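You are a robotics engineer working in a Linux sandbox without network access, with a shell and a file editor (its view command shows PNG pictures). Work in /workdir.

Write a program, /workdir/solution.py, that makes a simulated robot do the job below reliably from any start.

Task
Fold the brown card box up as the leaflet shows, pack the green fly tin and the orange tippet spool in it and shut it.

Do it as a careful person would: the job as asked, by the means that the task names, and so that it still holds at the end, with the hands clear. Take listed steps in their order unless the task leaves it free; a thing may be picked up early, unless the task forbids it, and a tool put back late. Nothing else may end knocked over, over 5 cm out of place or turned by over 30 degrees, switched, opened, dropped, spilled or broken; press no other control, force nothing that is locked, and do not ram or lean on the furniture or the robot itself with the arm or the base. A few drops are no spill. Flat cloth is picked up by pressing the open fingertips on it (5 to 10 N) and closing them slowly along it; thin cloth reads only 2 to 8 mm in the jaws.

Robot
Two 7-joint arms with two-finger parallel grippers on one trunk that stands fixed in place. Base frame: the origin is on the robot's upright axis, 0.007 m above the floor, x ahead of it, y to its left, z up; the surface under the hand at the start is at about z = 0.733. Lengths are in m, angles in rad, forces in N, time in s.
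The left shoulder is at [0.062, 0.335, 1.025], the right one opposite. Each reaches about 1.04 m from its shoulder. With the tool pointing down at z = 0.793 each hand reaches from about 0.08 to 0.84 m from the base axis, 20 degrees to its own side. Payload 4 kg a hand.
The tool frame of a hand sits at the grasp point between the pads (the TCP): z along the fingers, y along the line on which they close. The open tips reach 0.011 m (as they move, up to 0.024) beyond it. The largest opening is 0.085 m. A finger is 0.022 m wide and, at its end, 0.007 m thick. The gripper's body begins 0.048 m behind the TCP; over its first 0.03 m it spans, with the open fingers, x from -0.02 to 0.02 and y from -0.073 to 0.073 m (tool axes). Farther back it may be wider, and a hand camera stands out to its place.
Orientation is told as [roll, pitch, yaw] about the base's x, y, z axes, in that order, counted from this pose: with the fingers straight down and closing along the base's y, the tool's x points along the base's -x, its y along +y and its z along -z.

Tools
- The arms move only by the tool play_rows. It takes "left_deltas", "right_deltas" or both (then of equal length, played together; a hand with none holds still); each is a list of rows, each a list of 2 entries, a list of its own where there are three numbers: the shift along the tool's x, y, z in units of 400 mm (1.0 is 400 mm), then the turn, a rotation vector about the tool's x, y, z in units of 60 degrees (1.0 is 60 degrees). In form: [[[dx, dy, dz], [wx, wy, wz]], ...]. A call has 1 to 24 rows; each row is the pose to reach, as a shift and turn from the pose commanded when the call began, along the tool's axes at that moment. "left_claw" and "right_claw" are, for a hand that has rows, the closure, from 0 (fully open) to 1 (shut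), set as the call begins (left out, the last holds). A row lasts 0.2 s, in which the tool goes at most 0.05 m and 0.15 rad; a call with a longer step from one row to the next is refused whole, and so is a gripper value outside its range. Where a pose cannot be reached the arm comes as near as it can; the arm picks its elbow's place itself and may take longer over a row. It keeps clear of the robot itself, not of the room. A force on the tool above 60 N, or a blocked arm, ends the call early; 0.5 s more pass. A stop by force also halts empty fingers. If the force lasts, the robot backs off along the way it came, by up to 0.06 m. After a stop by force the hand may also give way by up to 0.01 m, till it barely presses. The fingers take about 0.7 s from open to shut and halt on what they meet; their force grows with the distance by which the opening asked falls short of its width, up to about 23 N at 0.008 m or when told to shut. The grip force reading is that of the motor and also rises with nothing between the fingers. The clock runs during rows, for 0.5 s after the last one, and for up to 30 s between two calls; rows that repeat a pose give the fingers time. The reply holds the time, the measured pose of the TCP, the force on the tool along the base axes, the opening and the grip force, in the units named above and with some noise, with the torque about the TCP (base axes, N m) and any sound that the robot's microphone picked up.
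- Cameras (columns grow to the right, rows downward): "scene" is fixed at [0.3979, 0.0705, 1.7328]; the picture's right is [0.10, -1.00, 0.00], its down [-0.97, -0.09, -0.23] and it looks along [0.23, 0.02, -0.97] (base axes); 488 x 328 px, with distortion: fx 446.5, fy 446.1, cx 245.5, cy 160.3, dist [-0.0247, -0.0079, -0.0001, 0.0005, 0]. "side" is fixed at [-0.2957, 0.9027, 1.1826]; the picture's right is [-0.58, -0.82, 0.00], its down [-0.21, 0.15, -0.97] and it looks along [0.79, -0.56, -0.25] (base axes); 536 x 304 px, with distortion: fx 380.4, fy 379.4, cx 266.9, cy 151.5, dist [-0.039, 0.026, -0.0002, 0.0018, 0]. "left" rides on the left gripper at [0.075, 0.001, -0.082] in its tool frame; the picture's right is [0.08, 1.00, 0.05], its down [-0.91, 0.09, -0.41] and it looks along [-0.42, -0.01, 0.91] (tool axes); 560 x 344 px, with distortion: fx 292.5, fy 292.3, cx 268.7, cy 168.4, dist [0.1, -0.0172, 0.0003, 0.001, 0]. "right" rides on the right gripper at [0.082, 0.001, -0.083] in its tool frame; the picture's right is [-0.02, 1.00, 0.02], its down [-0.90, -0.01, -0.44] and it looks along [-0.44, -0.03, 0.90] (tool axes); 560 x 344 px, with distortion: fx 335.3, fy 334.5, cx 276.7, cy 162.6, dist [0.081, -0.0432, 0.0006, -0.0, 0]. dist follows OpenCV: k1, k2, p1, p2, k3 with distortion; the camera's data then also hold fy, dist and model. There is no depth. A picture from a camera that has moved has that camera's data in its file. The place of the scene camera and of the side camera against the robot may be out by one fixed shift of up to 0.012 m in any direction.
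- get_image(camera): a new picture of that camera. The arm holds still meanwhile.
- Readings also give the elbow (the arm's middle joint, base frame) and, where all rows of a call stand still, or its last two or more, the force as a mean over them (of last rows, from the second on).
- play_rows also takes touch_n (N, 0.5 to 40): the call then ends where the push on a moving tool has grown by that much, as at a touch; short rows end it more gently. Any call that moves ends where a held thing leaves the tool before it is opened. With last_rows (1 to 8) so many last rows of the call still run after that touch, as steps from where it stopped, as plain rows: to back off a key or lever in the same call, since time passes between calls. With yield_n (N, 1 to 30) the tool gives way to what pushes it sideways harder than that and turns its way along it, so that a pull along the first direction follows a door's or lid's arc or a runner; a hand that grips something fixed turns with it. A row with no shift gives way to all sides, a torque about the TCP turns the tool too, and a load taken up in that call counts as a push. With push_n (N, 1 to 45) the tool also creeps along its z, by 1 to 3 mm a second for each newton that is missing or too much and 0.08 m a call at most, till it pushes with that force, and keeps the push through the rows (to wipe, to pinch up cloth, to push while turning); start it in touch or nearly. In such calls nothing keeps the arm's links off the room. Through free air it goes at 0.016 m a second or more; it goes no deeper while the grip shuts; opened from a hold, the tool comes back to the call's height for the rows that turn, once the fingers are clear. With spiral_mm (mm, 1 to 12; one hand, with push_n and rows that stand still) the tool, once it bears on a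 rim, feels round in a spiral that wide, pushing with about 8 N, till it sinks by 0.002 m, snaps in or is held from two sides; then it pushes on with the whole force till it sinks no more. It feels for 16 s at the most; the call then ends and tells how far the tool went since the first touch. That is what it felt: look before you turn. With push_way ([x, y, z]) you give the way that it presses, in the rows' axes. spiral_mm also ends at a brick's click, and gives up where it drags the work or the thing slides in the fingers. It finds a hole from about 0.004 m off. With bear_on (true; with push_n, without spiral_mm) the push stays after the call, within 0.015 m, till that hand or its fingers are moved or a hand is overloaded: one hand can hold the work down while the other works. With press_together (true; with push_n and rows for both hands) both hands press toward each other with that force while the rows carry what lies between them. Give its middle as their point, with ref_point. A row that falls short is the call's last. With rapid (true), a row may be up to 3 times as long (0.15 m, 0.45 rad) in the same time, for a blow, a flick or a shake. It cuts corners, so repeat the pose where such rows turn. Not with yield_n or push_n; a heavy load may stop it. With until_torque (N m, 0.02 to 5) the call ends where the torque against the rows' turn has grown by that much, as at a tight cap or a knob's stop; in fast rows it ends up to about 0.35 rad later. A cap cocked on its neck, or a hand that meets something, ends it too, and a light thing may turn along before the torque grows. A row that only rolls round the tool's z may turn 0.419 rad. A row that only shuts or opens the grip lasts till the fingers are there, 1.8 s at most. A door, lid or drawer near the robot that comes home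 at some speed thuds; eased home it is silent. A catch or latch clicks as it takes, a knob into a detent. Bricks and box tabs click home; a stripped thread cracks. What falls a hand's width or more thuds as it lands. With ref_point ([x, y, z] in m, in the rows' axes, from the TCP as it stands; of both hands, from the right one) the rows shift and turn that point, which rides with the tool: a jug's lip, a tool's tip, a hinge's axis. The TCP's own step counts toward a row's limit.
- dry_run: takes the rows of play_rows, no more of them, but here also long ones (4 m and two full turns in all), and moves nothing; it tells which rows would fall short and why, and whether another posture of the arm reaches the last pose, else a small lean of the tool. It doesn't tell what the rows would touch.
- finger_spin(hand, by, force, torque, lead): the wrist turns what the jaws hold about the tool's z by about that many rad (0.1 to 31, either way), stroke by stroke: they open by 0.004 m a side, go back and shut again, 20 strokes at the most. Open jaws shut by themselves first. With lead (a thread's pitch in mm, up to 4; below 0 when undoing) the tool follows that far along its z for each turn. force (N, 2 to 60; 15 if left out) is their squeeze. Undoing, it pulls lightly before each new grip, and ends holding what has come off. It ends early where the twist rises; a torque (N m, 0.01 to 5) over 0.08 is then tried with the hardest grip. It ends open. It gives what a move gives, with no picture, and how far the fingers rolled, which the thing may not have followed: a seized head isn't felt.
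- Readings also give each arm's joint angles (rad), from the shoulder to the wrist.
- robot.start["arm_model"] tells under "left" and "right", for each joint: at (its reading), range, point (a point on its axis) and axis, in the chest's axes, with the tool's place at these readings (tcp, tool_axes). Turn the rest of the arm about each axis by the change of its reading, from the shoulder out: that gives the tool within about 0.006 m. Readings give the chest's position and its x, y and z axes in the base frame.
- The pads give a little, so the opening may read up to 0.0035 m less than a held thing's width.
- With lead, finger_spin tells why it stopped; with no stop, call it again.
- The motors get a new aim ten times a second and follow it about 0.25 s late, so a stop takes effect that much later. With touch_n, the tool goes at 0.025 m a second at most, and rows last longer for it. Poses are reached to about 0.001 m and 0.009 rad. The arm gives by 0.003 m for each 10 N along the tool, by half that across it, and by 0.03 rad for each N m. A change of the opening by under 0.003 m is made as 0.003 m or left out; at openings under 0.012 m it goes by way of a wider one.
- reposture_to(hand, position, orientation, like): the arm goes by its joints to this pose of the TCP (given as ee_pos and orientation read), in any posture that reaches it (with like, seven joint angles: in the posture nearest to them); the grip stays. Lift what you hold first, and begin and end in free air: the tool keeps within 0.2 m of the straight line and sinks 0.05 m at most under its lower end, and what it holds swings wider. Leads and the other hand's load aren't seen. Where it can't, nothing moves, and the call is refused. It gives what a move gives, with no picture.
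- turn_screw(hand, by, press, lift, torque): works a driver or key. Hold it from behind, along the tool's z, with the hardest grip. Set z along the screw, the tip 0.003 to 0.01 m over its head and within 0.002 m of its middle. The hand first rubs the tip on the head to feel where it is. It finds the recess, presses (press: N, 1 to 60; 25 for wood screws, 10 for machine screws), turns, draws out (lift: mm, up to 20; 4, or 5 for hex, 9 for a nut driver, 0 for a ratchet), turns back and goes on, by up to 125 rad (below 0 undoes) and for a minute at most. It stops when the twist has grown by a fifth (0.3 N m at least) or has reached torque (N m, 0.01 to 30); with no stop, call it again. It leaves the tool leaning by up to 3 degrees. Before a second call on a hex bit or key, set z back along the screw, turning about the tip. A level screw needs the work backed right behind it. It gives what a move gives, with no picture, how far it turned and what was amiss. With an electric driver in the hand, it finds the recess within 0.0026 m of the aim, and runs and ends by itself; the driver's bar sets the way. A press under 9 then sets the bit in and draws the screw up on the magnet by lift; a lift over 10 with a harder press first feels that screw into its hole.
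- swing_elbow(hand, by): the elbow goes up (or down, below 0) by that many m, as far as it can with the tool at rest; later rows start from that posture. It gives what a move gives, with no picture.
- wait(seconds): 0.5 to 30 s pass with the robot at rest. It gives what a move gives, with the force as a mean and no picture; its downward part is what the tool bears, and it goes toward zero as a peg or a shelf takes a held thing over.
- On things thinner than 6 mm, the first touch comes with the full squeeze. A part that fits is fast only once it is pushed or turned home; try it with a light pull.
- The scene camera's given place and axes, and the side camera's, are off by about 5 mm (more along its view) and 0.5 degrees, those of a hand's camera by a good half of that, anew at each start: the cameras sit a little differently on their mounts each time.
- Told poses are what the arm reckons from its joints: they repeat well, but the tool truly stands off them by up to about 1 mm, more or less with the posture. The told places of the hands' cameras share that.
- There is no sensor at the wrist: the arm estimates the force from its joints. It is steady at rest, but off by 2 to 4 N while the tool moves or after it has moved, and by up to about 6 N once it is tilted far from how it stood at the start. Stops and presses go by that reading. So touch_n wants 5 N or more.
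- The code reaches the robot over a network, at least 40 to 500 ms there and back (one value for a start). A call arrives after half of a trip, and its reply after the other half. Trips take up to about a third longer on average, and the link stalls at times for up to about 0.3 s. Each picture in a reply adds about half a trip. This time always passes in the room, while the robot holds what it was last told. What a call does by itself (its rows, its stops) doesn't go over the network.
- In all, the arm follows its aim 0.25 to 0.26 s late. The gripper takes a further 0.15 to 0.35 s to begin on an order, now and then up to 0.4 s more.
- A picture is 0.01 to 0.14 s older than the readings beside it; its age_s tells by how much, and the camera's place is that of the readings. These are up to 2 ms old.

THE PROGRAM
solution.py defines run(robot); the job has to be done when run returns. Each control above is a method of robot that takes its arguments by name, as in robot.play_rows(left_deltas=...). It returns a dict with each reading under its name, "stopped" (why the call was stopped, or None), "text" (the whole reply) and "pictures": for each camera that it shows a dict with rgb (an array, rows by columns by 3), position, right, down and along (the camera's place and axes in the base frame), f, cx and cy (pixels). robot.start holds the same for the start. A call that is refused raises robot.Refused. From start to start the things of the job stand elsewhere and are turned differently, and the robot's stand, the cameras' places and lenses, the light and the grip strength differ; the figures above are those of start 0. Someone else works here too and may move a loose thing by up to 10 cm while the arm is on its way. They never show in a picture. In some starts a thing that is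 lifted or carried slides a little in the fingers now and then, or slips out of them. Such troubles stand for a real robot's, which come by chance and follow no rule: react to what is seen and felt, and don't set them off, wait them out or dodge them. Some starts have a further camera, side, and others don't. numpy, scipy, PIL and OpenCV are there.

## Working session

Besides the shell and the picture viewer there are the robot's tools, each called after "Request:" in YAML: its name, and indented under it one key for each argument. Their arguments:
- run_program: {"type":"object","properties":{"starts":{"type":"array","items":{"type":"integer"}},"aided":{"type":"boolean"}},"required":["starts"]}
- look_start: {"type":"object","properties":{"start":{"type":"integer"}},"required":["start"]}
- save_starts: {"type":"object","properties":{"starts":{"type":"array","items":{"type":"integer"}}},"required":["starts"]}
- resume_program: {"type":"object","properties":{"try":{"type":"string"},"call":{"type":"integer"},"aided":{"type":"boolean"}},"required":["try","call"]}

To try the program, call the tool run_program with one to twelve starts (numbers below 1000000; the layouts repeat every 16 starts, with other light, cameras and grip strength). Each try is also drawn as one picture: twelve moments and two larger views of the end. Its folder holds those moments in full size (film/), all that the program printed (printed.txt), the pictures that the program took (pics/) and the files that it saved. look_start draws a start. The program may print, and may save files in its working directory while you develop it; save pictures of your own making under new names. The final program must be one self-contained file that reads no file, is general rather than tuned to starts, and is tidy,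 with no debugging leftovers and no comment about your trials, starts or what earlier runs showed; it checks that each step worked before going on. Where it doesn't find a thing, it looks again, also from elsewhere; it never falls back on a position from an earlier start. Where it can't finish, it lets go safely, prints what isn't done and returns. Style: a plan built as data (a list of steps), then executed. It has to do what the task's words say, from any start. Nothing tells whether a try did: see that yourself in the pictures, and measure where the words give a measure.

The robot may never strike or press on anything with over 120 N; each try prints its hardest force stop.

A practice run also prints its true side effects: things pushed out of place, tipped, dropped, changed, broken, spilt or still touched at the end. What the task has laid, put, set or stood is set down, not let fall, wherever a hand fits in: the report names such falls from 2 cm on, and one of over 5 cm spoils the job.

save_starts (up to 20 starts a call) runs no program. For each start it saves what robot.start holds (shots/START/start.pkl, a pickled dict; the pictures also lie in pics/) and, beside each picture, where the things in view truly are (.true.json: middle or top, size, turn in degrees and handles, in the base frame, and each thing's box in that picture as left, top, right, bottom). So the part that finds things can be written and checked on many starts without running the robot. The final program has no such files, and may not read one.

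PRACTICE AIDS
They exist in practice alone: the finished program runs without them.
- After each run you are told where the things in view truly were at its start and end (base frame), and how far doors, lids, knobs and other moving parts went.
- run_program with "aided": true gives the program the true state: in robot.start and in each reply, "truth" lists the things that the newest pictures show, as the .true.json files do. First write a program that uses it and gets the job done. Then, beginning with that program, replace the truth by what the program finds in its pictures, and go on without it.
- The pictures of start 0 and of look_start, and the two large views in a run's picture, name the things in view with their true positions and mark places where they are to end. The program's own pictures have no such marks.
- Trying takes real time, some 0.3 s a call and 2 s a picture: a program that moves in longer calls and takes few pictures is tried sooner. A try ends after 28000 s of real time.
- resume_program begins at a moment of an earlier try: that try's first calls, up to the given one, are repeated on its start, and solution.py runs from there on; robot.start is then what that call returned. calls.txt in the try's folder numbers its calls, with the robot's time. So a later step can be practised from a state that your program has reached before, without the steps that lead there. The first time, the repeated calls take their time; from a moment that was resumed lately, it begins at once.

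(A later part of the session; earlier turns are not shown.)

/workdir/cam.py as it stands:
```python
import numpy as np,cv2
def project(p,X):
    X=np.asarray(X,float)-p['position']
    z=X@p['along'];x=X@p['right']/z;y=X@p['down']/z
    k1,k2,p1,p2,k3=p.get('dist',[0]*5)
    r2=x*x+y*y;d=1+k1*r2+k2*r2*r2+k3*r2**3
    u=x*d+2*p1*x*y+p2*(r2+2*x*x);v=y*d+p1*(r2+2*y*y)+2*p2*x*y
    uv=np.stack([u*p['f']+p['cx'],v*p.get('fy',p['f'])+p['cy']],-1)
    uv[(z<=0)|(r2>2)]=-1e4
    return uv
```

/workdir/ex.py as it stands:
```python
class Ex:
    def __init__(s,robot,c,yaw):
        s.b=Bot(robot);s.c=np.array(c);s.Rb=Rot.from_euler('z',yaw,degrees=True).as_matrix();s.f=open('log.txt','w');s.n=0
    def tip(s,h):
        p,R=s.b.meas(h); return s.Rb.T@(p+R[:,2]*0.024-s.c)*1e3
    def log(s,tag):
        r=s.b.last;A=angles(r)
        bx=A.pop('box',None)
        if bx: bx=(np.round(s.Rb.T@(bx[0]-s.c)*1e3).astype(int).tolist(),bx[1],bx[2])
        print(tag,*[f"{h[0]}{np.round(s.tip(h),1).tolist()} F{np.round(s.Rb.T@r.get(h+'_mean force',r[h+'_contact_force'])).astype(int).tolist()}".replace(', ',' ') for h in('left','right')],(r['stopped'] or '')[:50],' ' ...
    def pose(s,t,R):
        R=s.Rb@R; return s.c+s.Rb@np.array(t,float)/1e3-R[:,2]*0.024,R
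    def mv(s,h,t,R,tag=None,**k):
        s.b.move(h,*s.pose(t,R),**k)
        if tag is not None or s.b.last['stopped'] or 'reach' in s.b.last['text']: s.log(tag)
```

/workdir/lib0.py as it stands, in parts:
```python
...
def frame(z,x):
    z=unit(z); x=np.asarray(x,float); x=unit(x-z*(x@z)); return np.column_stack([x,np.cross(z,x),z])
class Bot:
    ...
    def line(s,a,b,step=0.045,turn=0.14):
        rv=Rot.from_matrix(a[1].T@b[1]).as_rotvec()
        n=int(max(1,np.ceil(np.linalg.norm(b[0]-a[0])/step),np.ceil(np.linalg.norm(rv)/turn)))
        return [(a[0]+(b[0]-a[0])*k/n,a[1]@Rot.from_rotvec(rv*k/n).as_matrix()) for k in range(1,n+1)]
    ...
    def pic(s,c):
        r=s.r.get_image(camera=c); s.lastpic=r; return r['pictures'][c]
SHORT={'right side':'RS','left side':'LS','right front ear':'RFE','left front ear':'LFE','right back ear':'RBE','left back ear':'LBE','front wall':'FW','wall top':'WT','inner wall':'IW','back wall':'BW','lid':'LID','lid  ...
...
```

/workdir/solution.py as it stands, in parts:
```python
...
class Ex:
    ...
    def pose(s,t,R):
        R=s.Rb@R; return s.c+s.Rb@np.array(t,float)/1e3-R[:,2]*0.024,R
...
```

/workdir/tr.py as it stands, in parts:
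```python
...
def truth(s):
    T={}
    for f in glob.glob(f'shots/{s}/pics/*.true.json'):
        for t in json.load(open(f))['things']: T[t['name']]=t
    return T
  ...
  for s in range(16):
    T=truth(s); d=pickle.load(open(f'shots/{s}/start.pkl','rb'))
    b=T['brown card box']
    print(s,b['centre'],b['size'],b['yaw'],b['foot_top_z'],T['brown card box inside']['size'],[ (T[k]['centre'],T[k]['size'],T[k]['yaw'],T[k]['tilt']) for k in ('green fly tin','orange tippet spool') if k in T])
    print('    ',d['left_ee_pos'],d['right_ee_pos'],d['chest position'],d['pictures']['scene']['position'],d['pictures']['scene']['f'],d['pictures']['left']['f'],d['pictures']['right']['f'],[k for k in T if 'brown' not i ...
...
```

```bash
cd /workdir; ./L
```

```text
start l[-17.4 -4.4 6.4] F[2 -3 27] r[167.8 -1.0 39.9] F[-1 -1 0]  RS=16.8 ([0 0 2] -155.0 0)
x150 l[-17.5 -4.3 6.4] F[2 -3 27] r[152.2 -0.8 15.0] F[3 0 -1]  RS=27.3 ([0 0 2] -155.0 0)
x140 l[-18.2 -4.3 6.4] F[1 -2 26] r[144.9 -1.0 24.2] F[10 1 2]  RS=39.6 ([0 0 2] -155.0 0)
x125 l[-18.3 -4.3 6.4] F[1 -2 27] r[126.4 -0.5 31.4] F[5 1 0]  RS=65.0 ([-1 0 2] -155.0 0)
x160 l[-18.3 -4.3 6.4] F[1 -2 27] r[159.6 0.1 15.8] F[-1 0 -1]  RS=29.9 ([-1 0 2] -155.0 0)
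x140 l[-18.3 -4.3 6.4] F[1 -1 26] r[141.6 -1.5 23.1] F[3 0 0]  RS=45.3 ([-1 0 2] -155.0 0)
x104 l[-18.3 -4.3 6.4] F[1 -2 27] r[104.2 -1.1 30.4] F[1 2 0]  RS=89.2 ([-1 0 2] -155.0 0)
x140 l[-18.4 -4.2 6.4] F[1 -2 27] r[139.7 0.1 31.1] F[0 0 -1]  RS=47.9 ([-1 0 2] -155.0 0)
x95 l[-18.4 -4.2 6.4] F[1 -2 27] r[96.0 0.4 29.8] F[4 1 0]  RS=104.0 ([-1 0 2] -155.0 0)
x140 l[-18.4 -4.1 6.4] F[1 -1 27] r[139.5 -0.8 31.2] F[-2 0 -2]  RS=50.3 ([-1 0 2] -155.0 0)
x85 l[-18.4 -4.1 6.4] F[1 -2 26] r[86.6 0.1 30.2] F[5 -1 -1]  RS=120.8 ([-1 0 2] -155.0 0)
x140 l[-18.4 -4.1 6.4] F[1 -2 26] r[139.4 -0.2 31.0] F[0 0 -1]  RS=59.8 ([-1 0 2] -155.0 0)
x75 l[-18.4 -4.1 6.4] F[1 -1 27] r[76.0 -0.5 35.8] F[2 2 1]  RS=128.8 ([-1 0 2] -155.0 0)
x130 l[-18.4 -4.1 6.4] F[1 -1 27] r[129.4 -1.3 34.8] F[-2 0 2]  RS=64.5 ([-1 0 2] -155.0 0)
x65 l[-18.9 -3.8 6.4] F[0 -1 26] r[69.0 -2.7 31.0] F[10 2 2]  RBE=-7.6 RFE=-7.6 RS=139.3 ([-1 0 2] -155.0 0)
x65 l[-19.0 -3.7 6.4] F[0 -1 26] r[64.6 -1.1 65.1] F[-1 1 -2]  RBE=-1.1 RFE=-1.1 RS=70.9 ([-1 0 2] -155.0 0)
x130 l[-19.0 -3.7 6.4] F[0 -1 26] r[130.1 0.3 65.6] F[-1 0 -2]  RBE=-1.1 RFE=-1.1 RS=70.9 ([-1 0 2] -155.0 0)
x130 l[-19.0 -3.7 6.4] F[0 -1 26] r[129.7 -0.6 40.0] F[-1 1 0]  RBE=-1.1 RFE=-1.1 RS=70.9 ([-1 0 2] -155.0 0)
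x70 l[-19.0 -3.7 6.4] F[0 -1 26] r[70.7 -0.4 34.5] F[2 1 0]  RBE=-1.1 RFE=-1.1 RS=134.3 ([-2 1 2] -155.0 0)
x60 l[-19.4 -3.9 6.4] F[-1 -1 25] r[63.1 -0.3 28.7] F[13 2 14]  BW=0.1 FW=0.1 LFE=0.1 LID=-0.1 RBE=-19.5 RFE=-19.5 RS=144.9 ([-2 0 2] -155.0 0)
x60 l[-19.5 -3.8 6.4] F[0 -1 26] r[59.8 -0.2 65.2] F[0 2 -2]  BW=0.1 FW=0.1 LFE=0.1 LID=-0.1 RBE=-9.1 RFE=-9.1 RS=77.6 ([-2 0 2] -155.0 0)
x130 l[-19.5 -3.8 6.4] F[0 -1 26] r[129.7 0.1 65.1] F[-2 0 -1]  BW=0.1 FW=0.1 LFE=0.1 LID=-0.1 RBE=-9.1 RFE=-9.1 RS=77.3 ([-2 0 2] -155.0 0)
x130 l[-19.5 -3.8 6.4] F[-1 -1 26] r[130.2 -0.1 39.6] F[2 -1 1]  BW=0.1 FW=0.1 LFE=0.1 LID=-0.1 RBE=-9.1 RFE=-9.1 RS=77.3 ([-2 0 2] -155.0 0)
x70 l[-19.5 -3.8 6.4] F[0 -1 26] r[70.1 -0.2 34.7] F[1 1 0]  BW=0.1 FW=0.1 LFE=0.1 LID=-0.1 RBE=-9.1 RFE=-9.1 RS=134.1 ([-2 0 2] -155.0 0)
x60 l[-19.5 -3.8 6.5] F[-1 0 25] r[61.5 -0.3 25.1] F[13 6 19]  BW=0.1 FW=0.1 LFE=0.1 LID=-0.1 RBE=-34.1 RFE=-34.1 RS=149.7 ([-2 0 2] -155.0 0)
x60 l[-19.5 -3.8 6.4] F[0 -1 26] r[59.9 -0.3 65.4] F[1 0 -1]  FW=0.1 LFE=0.1 LID=-0.1 RBE=-22.9 RFE=-22.9 RS=82.4 ([-2 0 2] -155.0 0)
w5 l[-19.4 -3.7 6.4] F[0 -1 26] r[59.8 -0.3 65.2] F[1 0 -1]  FW=0.1 LFE=0.1 LID=-0.1 RBE=-22.9 RFE=-22.9 RS=81.9 ([-2 0 2] -155.0 0)
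w10 l[-19.6 -3.6 6.6] F[0 -1 26] r[59.8 -0.3 65.2] F[1 0 -1]  FW=0.1 LFE=0.1 LID=-0.1 RBE=-22.9 RFE=-22.9 RS=81.9 ([-2 0 2] -155.0 0)
hold l[-19.6 -3.6 6.7] F[-1 0 26] r[61.0 -1.3 23.0] F[11 4 17]  FW=0.1 LFE=0.1 LID=-0.1 RBE=-44.6 RFE=-44.7 RS=152.4 ([-2 0 2] -155.0 0)
w20 l[-19.7 -3.5 6.7] F[-1 0 26] r[58.1 -1.2 17.9] F[3 1 10]  FW=0.1 LFE=0.1 LID=-0.1 RBE=-75.1 RFE=-75.1 RS=159.9 ([-3 0 2] -155.0 0)
rel l[-19.8 -3.5 6.6] F[-1 -1 26] r[59.5 -0.6 64.2] F[-1 0 0]  FW=0.1 LFE=0.1 LID=-0.1 RBE=-42.8 RFE=-42.9 RS=95.6 ([-3 0 2] -155.0 0)
```

```bash
cd /workdir; cat > e1.py <<'E'
def run(robot):
    e=Ex(robot,[0.6170,0.141,0.7323],-154.7);b=e.b;mv=e.mv;log=e.log
    RR=frame([0,0,-1],[1,0,0])
    t0=time.time()
    mv('right',[165,0,30],RR);mv('right',[165,0,5],RR);mv('right',[156,0,5],RR)
    for x,z in ((150,14),(140,24),(125,30)): mv('right',[x,0,z],RR,step=0.01)
    for w in (0,0,0,0,3,10,30,30):
        mv('right',[75,0,35],RR,'in',step=0.02)
        if w: b.last=robot.wait(seconds=w)
        mv('right',[135,0,35],RR,'out w%g'%w,step=0.02)
    b.last=robot.wait(seconds=30);log('w30')
    print(time.time()-t0,file=e.f)
E
cat lib0.py ex.py e1.py > solution.py
```

```text
(no output)
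```

Request:
resume_program:
  try: "009_start0"
  call: 22
  aided: true

```text
start 0: the program ran to its end; ended at 167 s after 27 calls; force stops 0; side effects: swap box is still touched; picture: runs/011_start0/film.png
truly, at the start (base frame, m): brown card box middle [0.609, 0.14, 0.734], turned -155.0 degrees; green fly tin middle [0.649, 0.463, 0.741], turned 33.0 degrees; brown card box inside top [0.61, 0.138, 0.736], turned -155.0 degrees; orange tippet spool middle [0.712, -0.156, 0.741], turned -63.0 degrees; brown card box right lid wing middle [0.59, -0.07, 0.734], turned to 0.0 degrees (shut 90.0, open 0.0); brown card box right back ear middle [0.54, 0.007, 0.734], turned to 0.0 degrees (shut 90.0, open 0.0); brown card box inner wall middle [0.543, 0.278, 0.734], turned to -0.0 degrees (shut 90.0, open 0.0); brown card box wall top middle [0.556, 0.251, 0.734], turned to -0.0 degrees (shut 90.0, open 0.0); brown card box lid middle [0.685, -0.021, 0.734], turned to -0.0 degrees (shut 90.0, open 0.0); brown card box lid flap middle [0.721, -0.095, 0.734], turned to -0.0 degrees (shut 90.0, open 0.0); brown card box left front ear middle [0.678, 0.272, 0.734], turned to -0.0 degrees (shut 90.0, open 0.0); brown card box front wall middle [0.569, 0.223, 0.734], turned to -0.0 degrees (shut 90.0, open 0.0); brown card box right side middle [0.501, 0.089, 0.734], turned to -0.0 degrees (shut 90.0, open 0.0); brown card box back wall middle [0.648, 0.057, 0.734], turned to -0.0 degrees (shut 90.0, open 0.0); brown card box left side middle [0.716, 0.191, 0.734], turned to -0.0 degrees (shut 90.0, open 0.0); brown card box right front ear middle [0.463, 0.17, 0.734], turned to -0.0 degrees (shut 90.0, open 0.0)
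truly, at the end (base frame, m): brown card box middle [0.618, 0.14, 0.734], turned -155.0 degrees; green fly tin middle [0.649, 0.463, 0.741], turned 33.0 degrees; brown card box inside top [0.619, 0.139, 0.736], turned -155.0 degrees; orange tippet spool middle [0.712, -0.157, 0.741], turned -63.0 degrees; brown card box right side middle [0.53, 0.099, 0.761], turned to 77.5 degrees (shut 90.0, open 0.0); brown card box front wall middle [0.579, 0.224, 0.734], turned to 0.0 degrees (shut 90.0, open 0.0); brown card box right front ear middle [0.492, 0.181, 0.761], turned to 0.0 degrees (shut 90.0, open 0.0); brown card box left side middle [0.726, 0.191, 0.734], turned to 0.0 degrees (shut 90.0, open 0.0); brown card box right back ear middle [0.568, 0.018, 0.761], turned to 0.0 degrees (shut 90.0, open 0.0); brown card box back wall middle [0.657, 0.057, 0.734], turned to 0.0 degrees (shut 90.0, open 0.0); brown card box wall top middle [0.566, 0.252, 0.734], turned to -0.0 degrees (shut 90.0, open 0.0); brown card box left front ear middle [0.688, 0.272, 0.734], turned to 0.0 degrees (shut 90.0, open 0.0); brown card box left back ear middle [0.764, 0.109, 0.734], turned to 0.0 degrees (shut 90.0, open 0.0); brown card box inner wall middle [0.553, 0.279, 0.734], turned to -0.0 degrees (shut 90.0, open 0.0); brown card box right lid wing middle [0.597, -0.069, 0.734], turned to 0.0 degrees (shut 90.0, open 0.0); brown card box lid middle [0.693, -0.021, 0.734], turned to -0.0 degrees (shut 90.0, open 0.0)
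truly, parts that move: brown card box right lid wing turns from 90 (shut) to 0 (open) degrees: 0 at the start, 0 to 0 on the way, 0 at the end; brown card box right back ear turns from 90 (shut) to 0 (open) degrees: 0 at the start, 0 to 0 on the way, 0 at the end; brown card box inner wall turns from 90 (shut) to 0 (open) degrees: -0 at the start, -0 to -0 on the way, -0 at the end; brown card box wall top turns from 90 (shut) to 0 (open) degrees: -0 at the start, -0 to -0 on the way, -0 at the end; brown card box lid turns from 90 (shut) to 0 (open) degrees: -0 at the start, -0 to -0 on the way, -0 at the end; brown card box lid flap turns from 90 (shut) to 0 (open) degrees: -0 at the start, -0 to -0 on the way, -0 at the end; brown card box left front ear turns from 90 (shut) to 0 (open) degrees: -0 at the start, -0 to -0 on the way, 0 at the end; brown card box front wall turns from 90 (shut) to 0 (open) degrees: -0 at the start, -0 to -0 on the way, 0 at the end
```

```bash
cd /workdir; ./L
```

```text
in l[-17.8 -4.2 6.4] F[2 -3 27] r[75.0 -0.4 36.2] F[2 2 -1]  RS=130.3 ([0 0 2] -155.0 0)
out w0 l[-17.8 -4.2 6.4] F[2 -3 27] r[134.7 -0.3 35.9] F[-2 1 -1]  RS=64.4 ([0 0 2] -155.0 0)
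in l[-17.8 -4.2 6.4] F[2 -2 27] r[74.8 -1.0 36.3] F[1 -1 2]  RS=130.7 ([0 0 2] -155.0 0)
out w0 l[-17.8 -4.2 6.4] F[2 -2 27] r[135.0 -0.1 36.1] F[-1 -1 0]  RS=67.2 ([0 0 2] -155.0 0)
in l[-17.8 -4.2 6.4] F[2 -2 27] r[75.2 -0.5 36.0] F[1 -1 0]  RS=130.4 ([0 0 2] -155.0 0)
out w0 l[-17.8 -4.1 6.4] F[2 -2 27] r[134.6 -1.2 35.1] F[-1 1 -1]  RS=69.3 ([0 0 2] -155.0 0)
in l[-17.8 -4.1 6.4] F[1 -2 27] r[75.0 -1.7 34.6] F[2 1 0]  RS=131.7 ([0 0 2] -155.0 0)
out w0 l[-17.8 -4.1 6.4] F[1 -2 27] r[134.8 -0.7 35.9] F[-1 -1 0]  RS=71.1 ([0 0 2] -155.0 0)
in l[-17.8 -4.1 6.4] F[2 -2 27] r[75.2 -1.5 34.7] F[2 0 -2]  RS=131.2 ([0 0 2] -155.0 0)
out w3 l[-18.0 -4.1 6.4] F[2 -2 27] r[135.0 -0.5 35.4] F[-2 0 -1]  RS=75.9 ([0 0 2] -155.0 0)
in l[-18.0 -4.1 6.4] F[1 -2 26] r[75.0 -1.7 35.7] F[1 -1 1]  RS=130.8 ([0 0 2] -155.0 0)
out w10 l[-18.1 -3.9 6.4] F[1 -2 27] r[134.7 -0.7 35.8] F[-1 -1 0]  RS=77.1 ([0 0 2] -155.0 0)
in l[-18.1 -3.9 6.4] F[1 -2 26] r[75.7 -1.6 34.6] F[3 -1 -1]  RS=130.8 ([0 0 2] -155.0 0)
out w30 l[-18.3 -3.6 6.4] F[1 -1 26] r[134.8 -0.5 35.2] F[0 0 -1]  RS=77.5 ([-1 0 2] -155.0 0)
in l[-18.3 -3.6 6.4] F[1 -1 26] r[75.7 -1.1 34.6] F[1 0 -1]  RS=130.6 ([-1 0 2] -155.0 0)
out w30 l[-18.3 -3.2 6.4] F[0 -1 26] r[134.6 -0.7 35.2] F[-1 -1 1]  RS=77.5 ([-1 0 2] -155.0 0)
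w30 l[-18.4 -3.0 6.4] F[0 -1 26] r[134.6 -1.1 35.1] F[-1 0 1]  RS=77.5 ([0 1 2] -155.0 0)
254.286967754364
```

```bash
cd /workdir; cat > t.py <<'E'
from lib0 import *
from cam import *
from tr import truth
ims=[]
for s in range(16):
    d=pickle.load(open(f'shots/{s}/start.pkl','rb'));p=d['pictures']['scene']
    z=truth(s)['brown card box']['foot_top_z'][0]
    k=0.003
    X,Y=np.meshgrid(np.arange(1.05,0.2,-k),np.arange(0.72,-0.72,-k),indexing='ij')
    uv=project(p,np.stack([X,Y,0*X+z],-1)).astype(np.float32)
    im=cv2.remap(p['rgb'][:,:,::-1].copy(),uv[...,0],uv[...,1],cv2.INTER_LINEAR)
    for x in (0.4,0.6,0.8): cv2.line(im,(0,int((1.05-x)/k)),(1000,int((1.05-x)/k)),(255,0,0),1)
    cv2.line(im,(240,0),(240,1000),(255,0,0),1)
    for y in(-.33,.33): cv2.circle(im,(int((0.72-y)/k),int((1.05-0.06)/k)),int(0.72/k),(0,0,255),1)
    cv2.putText(im,str(s),(5,20),0,0.7,(0,0,255),2)
    ims.append(im)
cv2.imwrite('v/a.png',np.vstack([np.hstack(ims[i*4:i*4+4]) for i in range(4)]))
E
python3 t.py
```

```text
(no output)
```

View /workdir/v/a.png

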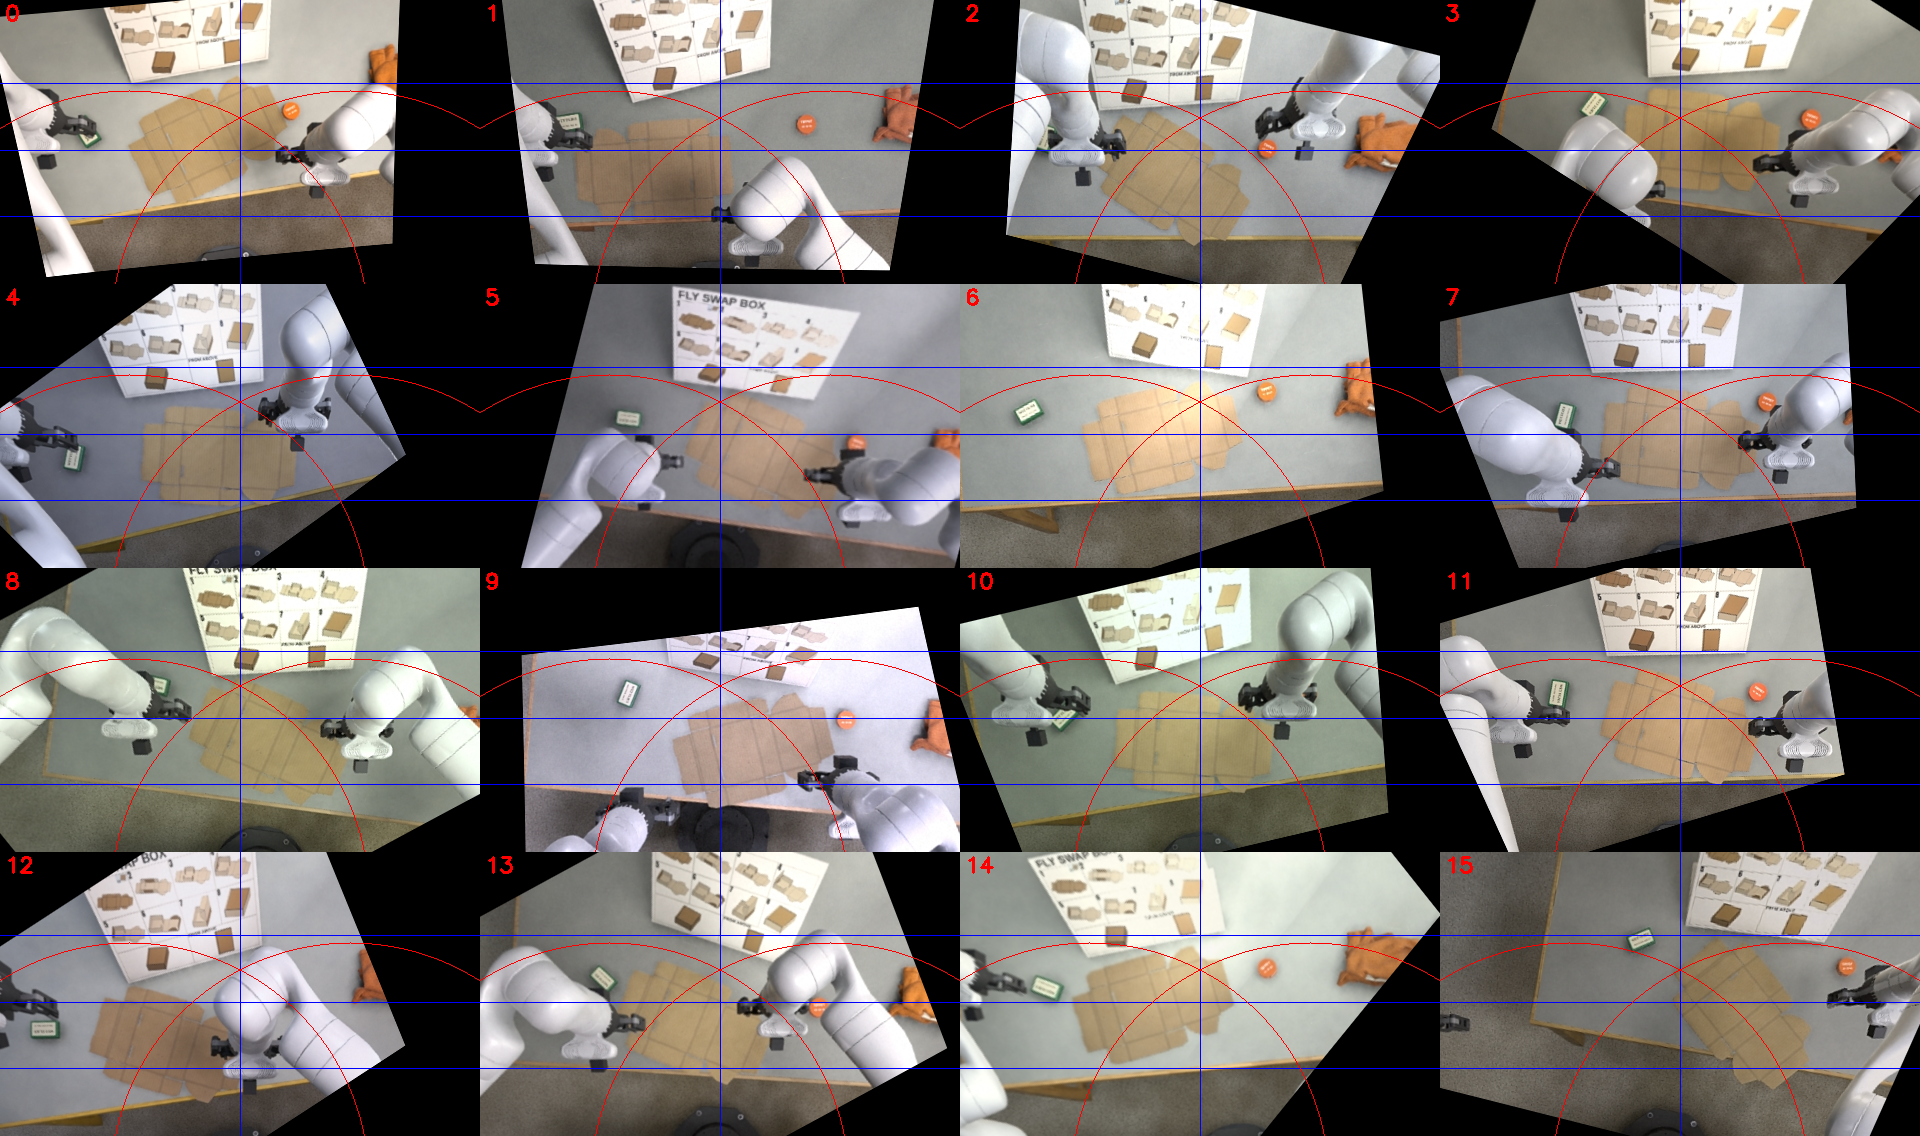

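Request:
save_starts:
  starts: [16,17,33,1002]

```text
shots/16: start.pkl, pics/000_scene.true.json, pics/000_right.true.json, pics/000_left.true.json, pics/000_side.true.json
shots/17: start.pkl, pics/000_scene.true.json, pics/000_right.true.json, pics/000_left.true.json, pics/000_side.true.json
shots/33: start.pkl, pics/000_scene.true.json, pics/000_right.true.json, pics/000_left.true.json, pics/000_side.true.json
shots/1002: start.pkl, pics/000_scene.true.json, pics/000_right.true.json, pics/000_left.true.json, pics/000_side.true.json
```

```bash
cd /workdir; python3 -c "
from tr import *
for s in (0,16,1,17,33,10,1002):
    T=truth(s);d=pickle.load(open(f'shots/{s}/start.pkl','rb'))
    print(s,[(T[k]['centre'],T[k]['size'],T[k]['yaw']) for k in ('brown card box','green fly tin','orange tippet spool') if k in T],d['left_ee_pos'],d['pictures']['scene']['position'],list(d['pictures']))
"
```

```text
0 [([0.609, 0.14, 0.734], [0.183, 0.128, 0.003], -155.0), ([0.649, 0.463, 0.741], [0.086, 0.054, 0.016], 33.0), ([0.712, -0.156, 0.741], [0.051, 0.051, 0.016], -63.0)] [0.5786, 0.3974, 1.0015] [0.3979 0.0705 1.7328] ['scene', 'right', 'left', 'side']
16 [([0.609, 0.14, 0.734], [0.183, 0.128, 0.003], -155.0), ([0.649, 0.463, 0.741], [0.086, 0.054, 0.016], 33.0), ([0.712, -0.156, 0.741], [0.051, 0.051, 0.016], -63.0)] [0.5621, 0.4102, 1.0088] [ 0.5321 -0.1946  1.9033] ['scene', 'right', 'left', 'side']
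1 [([0.538, 0.149, 0.746], [0.183, 0.128, 0.003], 5.0), ([0.669, 0.453, 0.753], [0.084, 0.052, 0.017], -81.0), ([0.671, -0.252, 0.752], [0.055, 0.055, 0.015], -86.0)] [0.5335, 0.3571, 0.999] [0.3113 0.0224 1.781 ] ['scene', 'right', 'left', 'side']
17 [([0.538, 0.149, 0.746], [0.183, 0.128, 0.003], 5.0), ([0.669, 0.453, 0.753], [0.084, 0.052, 0.017], -81.0), ([0.671, -0.252, 0.752], [0.055, 0.055, 0.015], -86.0)] [0.5051, 0.3661, 1.0708] [ 0.2322 -0.2959  2.0611] ['scene', 'right', 'left', 'side']
33 [([0.538, 0.149, 0.746], [0.183, 0.128, 0.003], 5.0), ([0.669, 0.453, 0.753], [0.084, 0.052, 0.017], -81.0), ([0.671, -0.252, 0.752], [0.055, 0.055, 0.015], -86.0)] [0.4597, 0.2892, 1.0294] [ 0.3076 -0.2938  2.0804] ['scene', 'right', 'left', 'side']
10 [([0.519, 0.074, 0.735], [0.183, 0.128, 0.003], 176.0), ([0.593, 0.405, 0.741], [0.079, 0.049, 0.016], -45.0), ([0.659, -0.314, 0.741], [0.054, 0.054, 0.016], -74.0)] [0.5012, 0.2842, 1.0658] [ 0.2634 -0.0103  1.7702] ['scene', 'right', 'left', 'side']
1002 [([0.519, 0.074, 0.735], [0.183, 0.128, 0.003], 176.0), ([0.593, 0.405, 0.741], [0.079, 0.049, 0.016], -45.0), ([0.659, -0.314, 0.741], [0.054, 0.054, 0.016], -74.0)] [0.4482, 0.3076, 1.0437] [0.2294 0.0121 1.76  ] ['scene', 'right', 'left', 'side']
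```

```bash
cd /workdir; head -30 runs/010_start0/calls.txt | tail -10; mkdir -p src
cat > src/a_geom.py <<'E'
import numpy as np
import cv2
from scipy.spatial.transform import Rotation

UP = np.array([0.0, 0.0, 1.0])
FINGERS_DOWN = np.diag([-1.0, 1.0, -1.0])


def vec(*values):
    return np.array(values, float)


def unit(v):
    return np.asarray(v, float) / np.linalg.norm(v)


def cos(degrees):
    return np.cos(np.radians(degrees))


def sin(degrees):
    return np.sin(np.radians(degrees))


def rotation(vector):
    return cv2.Rodrigues(np.asarray(vector, float))[0]


def rotation_vector(matrix):
    return Rotation.from_matrix(matrix).as_rotvec()


def axes_from(z, x):
    """Right-handed axes with the given z and with x as near as can be to the given one."""
    z = unit(z)
    x = unit(x - z * (x @ z))
    return np.column_stack([x, np.cross(z, x), z])


class ArmModel:
    """Forward and inverse kinematics of one arm in the base frame."""

    def __init__(self, start, hand):
        model = start["arm_model"][hand]
        chest, axes = np.array(start["chest position"]), np.array(start["chest axes"])
        self.at = np.array(model["at"])
        self.low, self.high = np.array(model["range"]).T
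        self.points = chest + np.array(model["point"]) @ axes
        self.axes = np.array([unit(a) for a in model["axis"]]) @ axes
        self.tcp = chest + np.array(model["tcp"]) @ axes
        self.tool = (np.array(model["tool_axes"]) @ axes).T

    def forward(self, joints):
        """Tool position and axes, and the joints' points and axes."""
        turn, shift, points, axes = np.eye(3), np.zeros(3), [], []
        for point, axis, angle in zip(self.points, self.axes, joints - self.at):
            points.append(turn @ point + shift)
            axes.append(turn @ axis)
            turn = turn @ rotation(axis * angle)
            shift = points[-1] - turn @ point
        return turn @ self.tcp + shift, turn @ self.tool, np.array(points), np.array(axes)

    def inverse(self, pose, seed, upright=0.0):
        """Joints near the seed for a pose, and the miss; `upright` draws the elbow over the arm."""
        joints = np.array(seed, float)
        for _ in range(60):
            position, tool, points, axes = self.forward(joints)
            error = np.r_[pose[0] - position, 0.3 * rotation_vector(pose[1] @ tool.T)]
            jacobian = np.vstack([np.cross(axes, position - points).T, 0.3 * axes.T])
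            inverse = jacobian.T @ np.linalg.inv(jacobian @ jacobian.T + 1e-4 * np.eye(6))
            wish = -upright * joints * [0, 0, 1, 0, 0, 0, 0]
            step = inverse @ (error - jacobian @ wish) + wish
            joints = np.clip(joints + step / max(1.0, np.abs(step).max() / 0.4), self.low, self.high)
            if np.abs(step).max() < 1e-3:
                break
        return joints, np.linalg.norm(error)

    def margin(self, joints):
        return min((joints - self.low).min(), (self.high - joints).min())

    def posture(self, pose):
        """The elbow-up joints for a pose."""
        seeds = [vec(0, 0.7, 0, 1.4, 0, 1.0, roll) for roll in (0.0, -2.0, 2.0)]
        found = [self.inverse(pose, seed, upright=1.0) for seed in seeds]
        return min(found, key=lambda f: 100 * f[1] - self.margin(f[0]))[0]
E
cat > t.py <<'E'
exec(open('src/a_geom.py').read())
import pickle,time
np.set_printoptions(suppress=True,precision=2,linewidth=200)
d=pickle.load(open('shots/0/start.pkl','rb'))
P=pickle.load(open('runs/004_start0/P.pkl','rb'))
A={h:ArmModel(d,h) for h in('left','right')}
for _,_,r in P[::5]:
  for h in A:
    p,R,_,_=A[h].forward(np.array(r[h+'_joint angles']));print((p-r[h+'_ee_pos'])*1e3,end=' ')
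  print()
a=A['left']
for cam in ([0,1,0],[1,0,0]):
 for lean in (0,15,30):
  print('cam',cam,'lean',lean)
  for x in (0.3,0.4,0.5,0.6,0.7,0.75):
    s=''
    for y in (0.4,0.25,0.1,0,-0.1,-0.2,-0.3):
        R=axes_from(vec(0,-sin(lean),-cos(lean)),vec(*cam));pose=(vec(x,y,0.74)-0.024*R[:,2],R)
        q=a.posture(pose);e=np.linalg.norm(a.forward(q)[0]-pose[0])
        s+= f' [{q[3]:.1f} {q[5]:.1f} {q[6]:+.1f}]' if e<0.002 else '       -       '
    print(x,s)
E
python3 t.py
```

```text
21 30.5 s play_rows
22 31.3 s play_rows
23 32.2 s play_rows
24 33.0 s play_rows
25 34.6 s play_rows
26 35.6 s play_rows
27 36.6 s play_rows
28 37.6 s play_rows
29 39.1 s play_rows
30 40.2 s play_rows
[-0.31  0.21  0.52] [0.18 0.27 0.34] 
[-0.33  0.72  0.69] [0.17 0.12 0.15] 
[-0.24 -0.2   0.82] [ 0.25 -0.21  0.36] 
[-0.59 -0.07  0.37] [-0.    0.36  0.24] 
cam [0, 1, 0] lean 0
0.3  [2.5 0.1 -1.3] [2.5 0.1 -1.9] [2.2 0.3 -2.3] [2.0 0.5 -2.5] [1.7 0.7 -2.6] [1.3 0.9 -2.7] [0.8 1.2 -2.8]
0.4  [2.2 0.3 -1.4] [2.2 0.3 -1.8] [2.0 0.5 -2.2] [1.8 0.6 -2.3] [1.5 0.8 -2.5] [1.1 1.0 -2.6] [0.4 1.4 -2.6]
0.5  [1.9 0.6 -1.4] [1.9 0.6 -1.8] [1.7 0.7 -2.1] [1.5 0.8 -2.2] [1.2 1.0 -2.3] [0.7 1.2 -2.4]       -       
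0.6  [1.5 0.8 -1.4] [1.5 0.8 -1.7] [1.3 0.9 -2.0] [1.1 1.0 -2.1] [0.7 1.2 -2.2]       -              -       
0.7  [1.0 1.1 -1.5] [1.0 1.1 -1.7] [0.8 1.2 -1.9] [0.4 1.4 -2.0]       -              -              -       
0.75  [0.7 1.3 -1.5] [0.7 1.3 -1.7] [0.3 1.5 -1.9]       -              -              -              -       
cam [0, 1, 0] lean 15
0.3  [2.4 0.4 -0.4] [2.5 -0.3 +3.0] [2.4 -0.2 +2.6] [2.2 0.2 -1.3] [2.0 0.3 -2.0] [1.6 0.5 -2.4] [1.3 0.7 -2.6]
0.4  [2.1 0.5 -0.7] [2.2 0.4 -0.8] [2.1 0.3 -1.2] [2.0 0.4 -1.6] [1.7 0.5 -2.0] [1.4 0.6 -2.3] [1.0 0.8 -2.5]
0.5  [1.8 0.7 -0.9] [1.9 0.6 -1.1] [1.8 0.5 -1.5] [1.7 0.6 -1.7] [1.4 0.7 -2.0] [1.1 0.8 -2.2] [0.6 1.1 -2.4]
0.6  [1.4 0.9 -1.1] [1.5 0.8 -1.3] [1.4 0.8 -1.6] [1.3 0.8 -1.8] [1.0 0.9 -2.0] [0.6 1.1 -2.2]       -       
0.7  [0.9 1.2 -1.2] [1.0 1.1 -1.4] [0.9 1.0 -1.6] [0.7 1.1 -1.8] [0.3 1.3 -2.0]       -              -       
0.75  [0.5 1.4 -1.3] [0.7 1.2 -1.5] [0.6 1.3 -1.7] [0.2 1.4 -1.9]       -              -              -       
cam [0, 1, 0] lean 30
0.3  [2.2 0.7 -0.2] [2.5 0.5 +0.1] [2.5 -0.6 -3.0] [2.4 -0.5 +3.1] [2.2 -0.4 +2.7] [1.9 0.3 -1.0] [1.6 0.3 -1.8]
0.4  [2.0 0.8 -0.4] [2.2 0.6 -0.4] [2.2 0.5 -0.4] [2.1 0.5 -0.6] [1.9 0.4 -0.9] [1.7 0.4 -1.4] [1.4 0.5 -1.9]
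0.5  [1.7 0.9 -0.6] [1.9 0.7 -0.7] [1.9 0.6 -0.8] [1.8 0.6 -1.0] [1.6 0.5 -1.3] [1.4 0.6 -1.6] [1.0 0.7 -2.0]
0.6  [1.3 1.1 -0.8] [1.5 0.9 -0.9] [1.5 0.8 -1.1] [1.4 0.7 -1.3] [1.2 0.7 -1.5] [1.0 0.8 -1.8] [0.5 1.0 -2.1]
0.7  [0.8 1.4 -1.1] [1.0 1.1 -1.2] [1.0 1.0 -1.3] [0.9 1.0 -1.5] [0.7 1.0 -1.7]       -              -       
0.75  [0.2 1.6 -1.2] [0.7 1.3 -1.3] [0.7 1.2 -1.4] [0.5 1.2 -1.6]       -              -              -       
cam [1, 0, 0] lean 0
0.3  [2.5 0.1 +0.3] [2.5 0.1 -0.3] [2.2 0.3 -0.8] [2.0 0.5 -0.9] [1.7 0.7 -1.1] [1.3 0.9 -1.1] [0.8 1.2 -1.2]
0.4  [2.2 0.3 +0.2] [2.2 0.3 -0.2] [2.0 0.5 -0.6] [1.8 0.6 -0.8] [1.5 0.8 -0.9] [1.1 1.0 -1.0] [0.4 1.4 -1.1]
0.5  [1.9 0.6 +0.2] [1.9 0.6 -0.2] [1.7 0.7 -0.5] [1.5 0.8 -0.6] [1.2 1.0 -0.8] [0.7 1.2 -0.9]       -       
0.6  [1.5 0.8 +0.1] [1.5 0.8 -0.1] [1.3 0.9 -0.4] [1.1 1.0 -0.5] [0.7 1.2 -0.7]       -              -       
0.7  [1.0 1.1 +0.1] [1.0 1.1 -0.1] [0.8 1.2 -0.3] [0.4 1.4 -0.5]       -              -              -       
0.75  [0.7 1.3 +0.1] [0.7 1.3 -0.1] [0.3 1.5 -0.3]       -              -              -              -       
cam [1, 0, 0] lean 15
0.3  [2.4 0.4 +1.2] [2.5 0.0 +0.3] [2.4 0.2 +1.0] [2.2 0.2 +0.2] [2.0 0.3 -0.5] [1.6 0.5 -0.8] [1.3 0.7 -1.0]
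0.4  [2.1 0.5 +0.9] [2.2 0.4 +0.7] [2.1 0.3 +0.3] [2.0 0.4 -0.1] [1.7 0.5 -0.4] [1.4 0.6 -0.7] [1.0 0.8 -0.9]
0.5  [1.8 0.7 +0.7] [1.9 0.6 +0.4] [1.8 0.5 +0.1] [1.7 0.6 -0.2] [1.4 0.7 -0.4] [1.1 0.8 -0.6] [0.6 1.1 -0.8]
0.6  [1.4 0.9 +0.5] [1.5 0.8 +0.3] [1.4 0.8 +0.0] [1.3 0.8 -0.2] [1.0 0.9 -0.4] [0.6 1.1 -0.6]       -       
0.7  [0.9 1.2 +0.4] [1.0 1.1 +0.2] [0.9 1.0 -0.1] [0.7 1.1 -0.3] [0.3 1.3 -0.4]       -              -       
0.75  [0.5 1.4 +0.3] [0.7 1.2 +0.1] [0.6 1.3 -0.1] [0.2 1.4 -0.3]       -              -              -       
cam [1, 0, 0] lean 30
0.3  [2.2 0.7 +1.4] [2.5 0.5 +1.7] [2.5 -0.6 -1.4] [2.4 -0.5 -1.7] [2.2 -0.4 -2.0] [1.9 0.3 +0.6] [1.6 0.3 -0.2]
0.4  [2.0 0.8 +1.1] [2.2 0.6 +1.2] [2.2 0.5 +1.2] [2.1 0.5 +1.0] [1.9 0.4 +0.7] [1.7 0.4 +0.2] [1.4 0.5 -0.3]
0.5  [1.7 0.9 +0.9] [1.9 0.7 +0.9] [1.9 0.6 +0.7] [1.8 0.6 +0.6] [1.6 0.5 +0.3] [1.4 0.6 -0.0] [1.0 0.7 -0.4]
0.6  [1.3 1.1 +0.7] [1.5 0.9 +0.6] [1.5 0.8 +0.5] [1.4 0.7 +0.3] [1.2 0.7 +0.1] [1.0 0.8 -0.2] [0.5 1.0 -0.5]
0.7  [0.8 1.4 +0.5] [1.0 1.1 +0.4] [1.0 1.0 +0.2] [0.9 1.0 +0.1] [0.7 1.0 -0.1]       -              -       
0.75  [0.2 1.6 +0.4] [0.7 1.3 +0.3] [0.7 1.2 +0.1] [0.5 1.2 -0.0]       -              -              -       
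```

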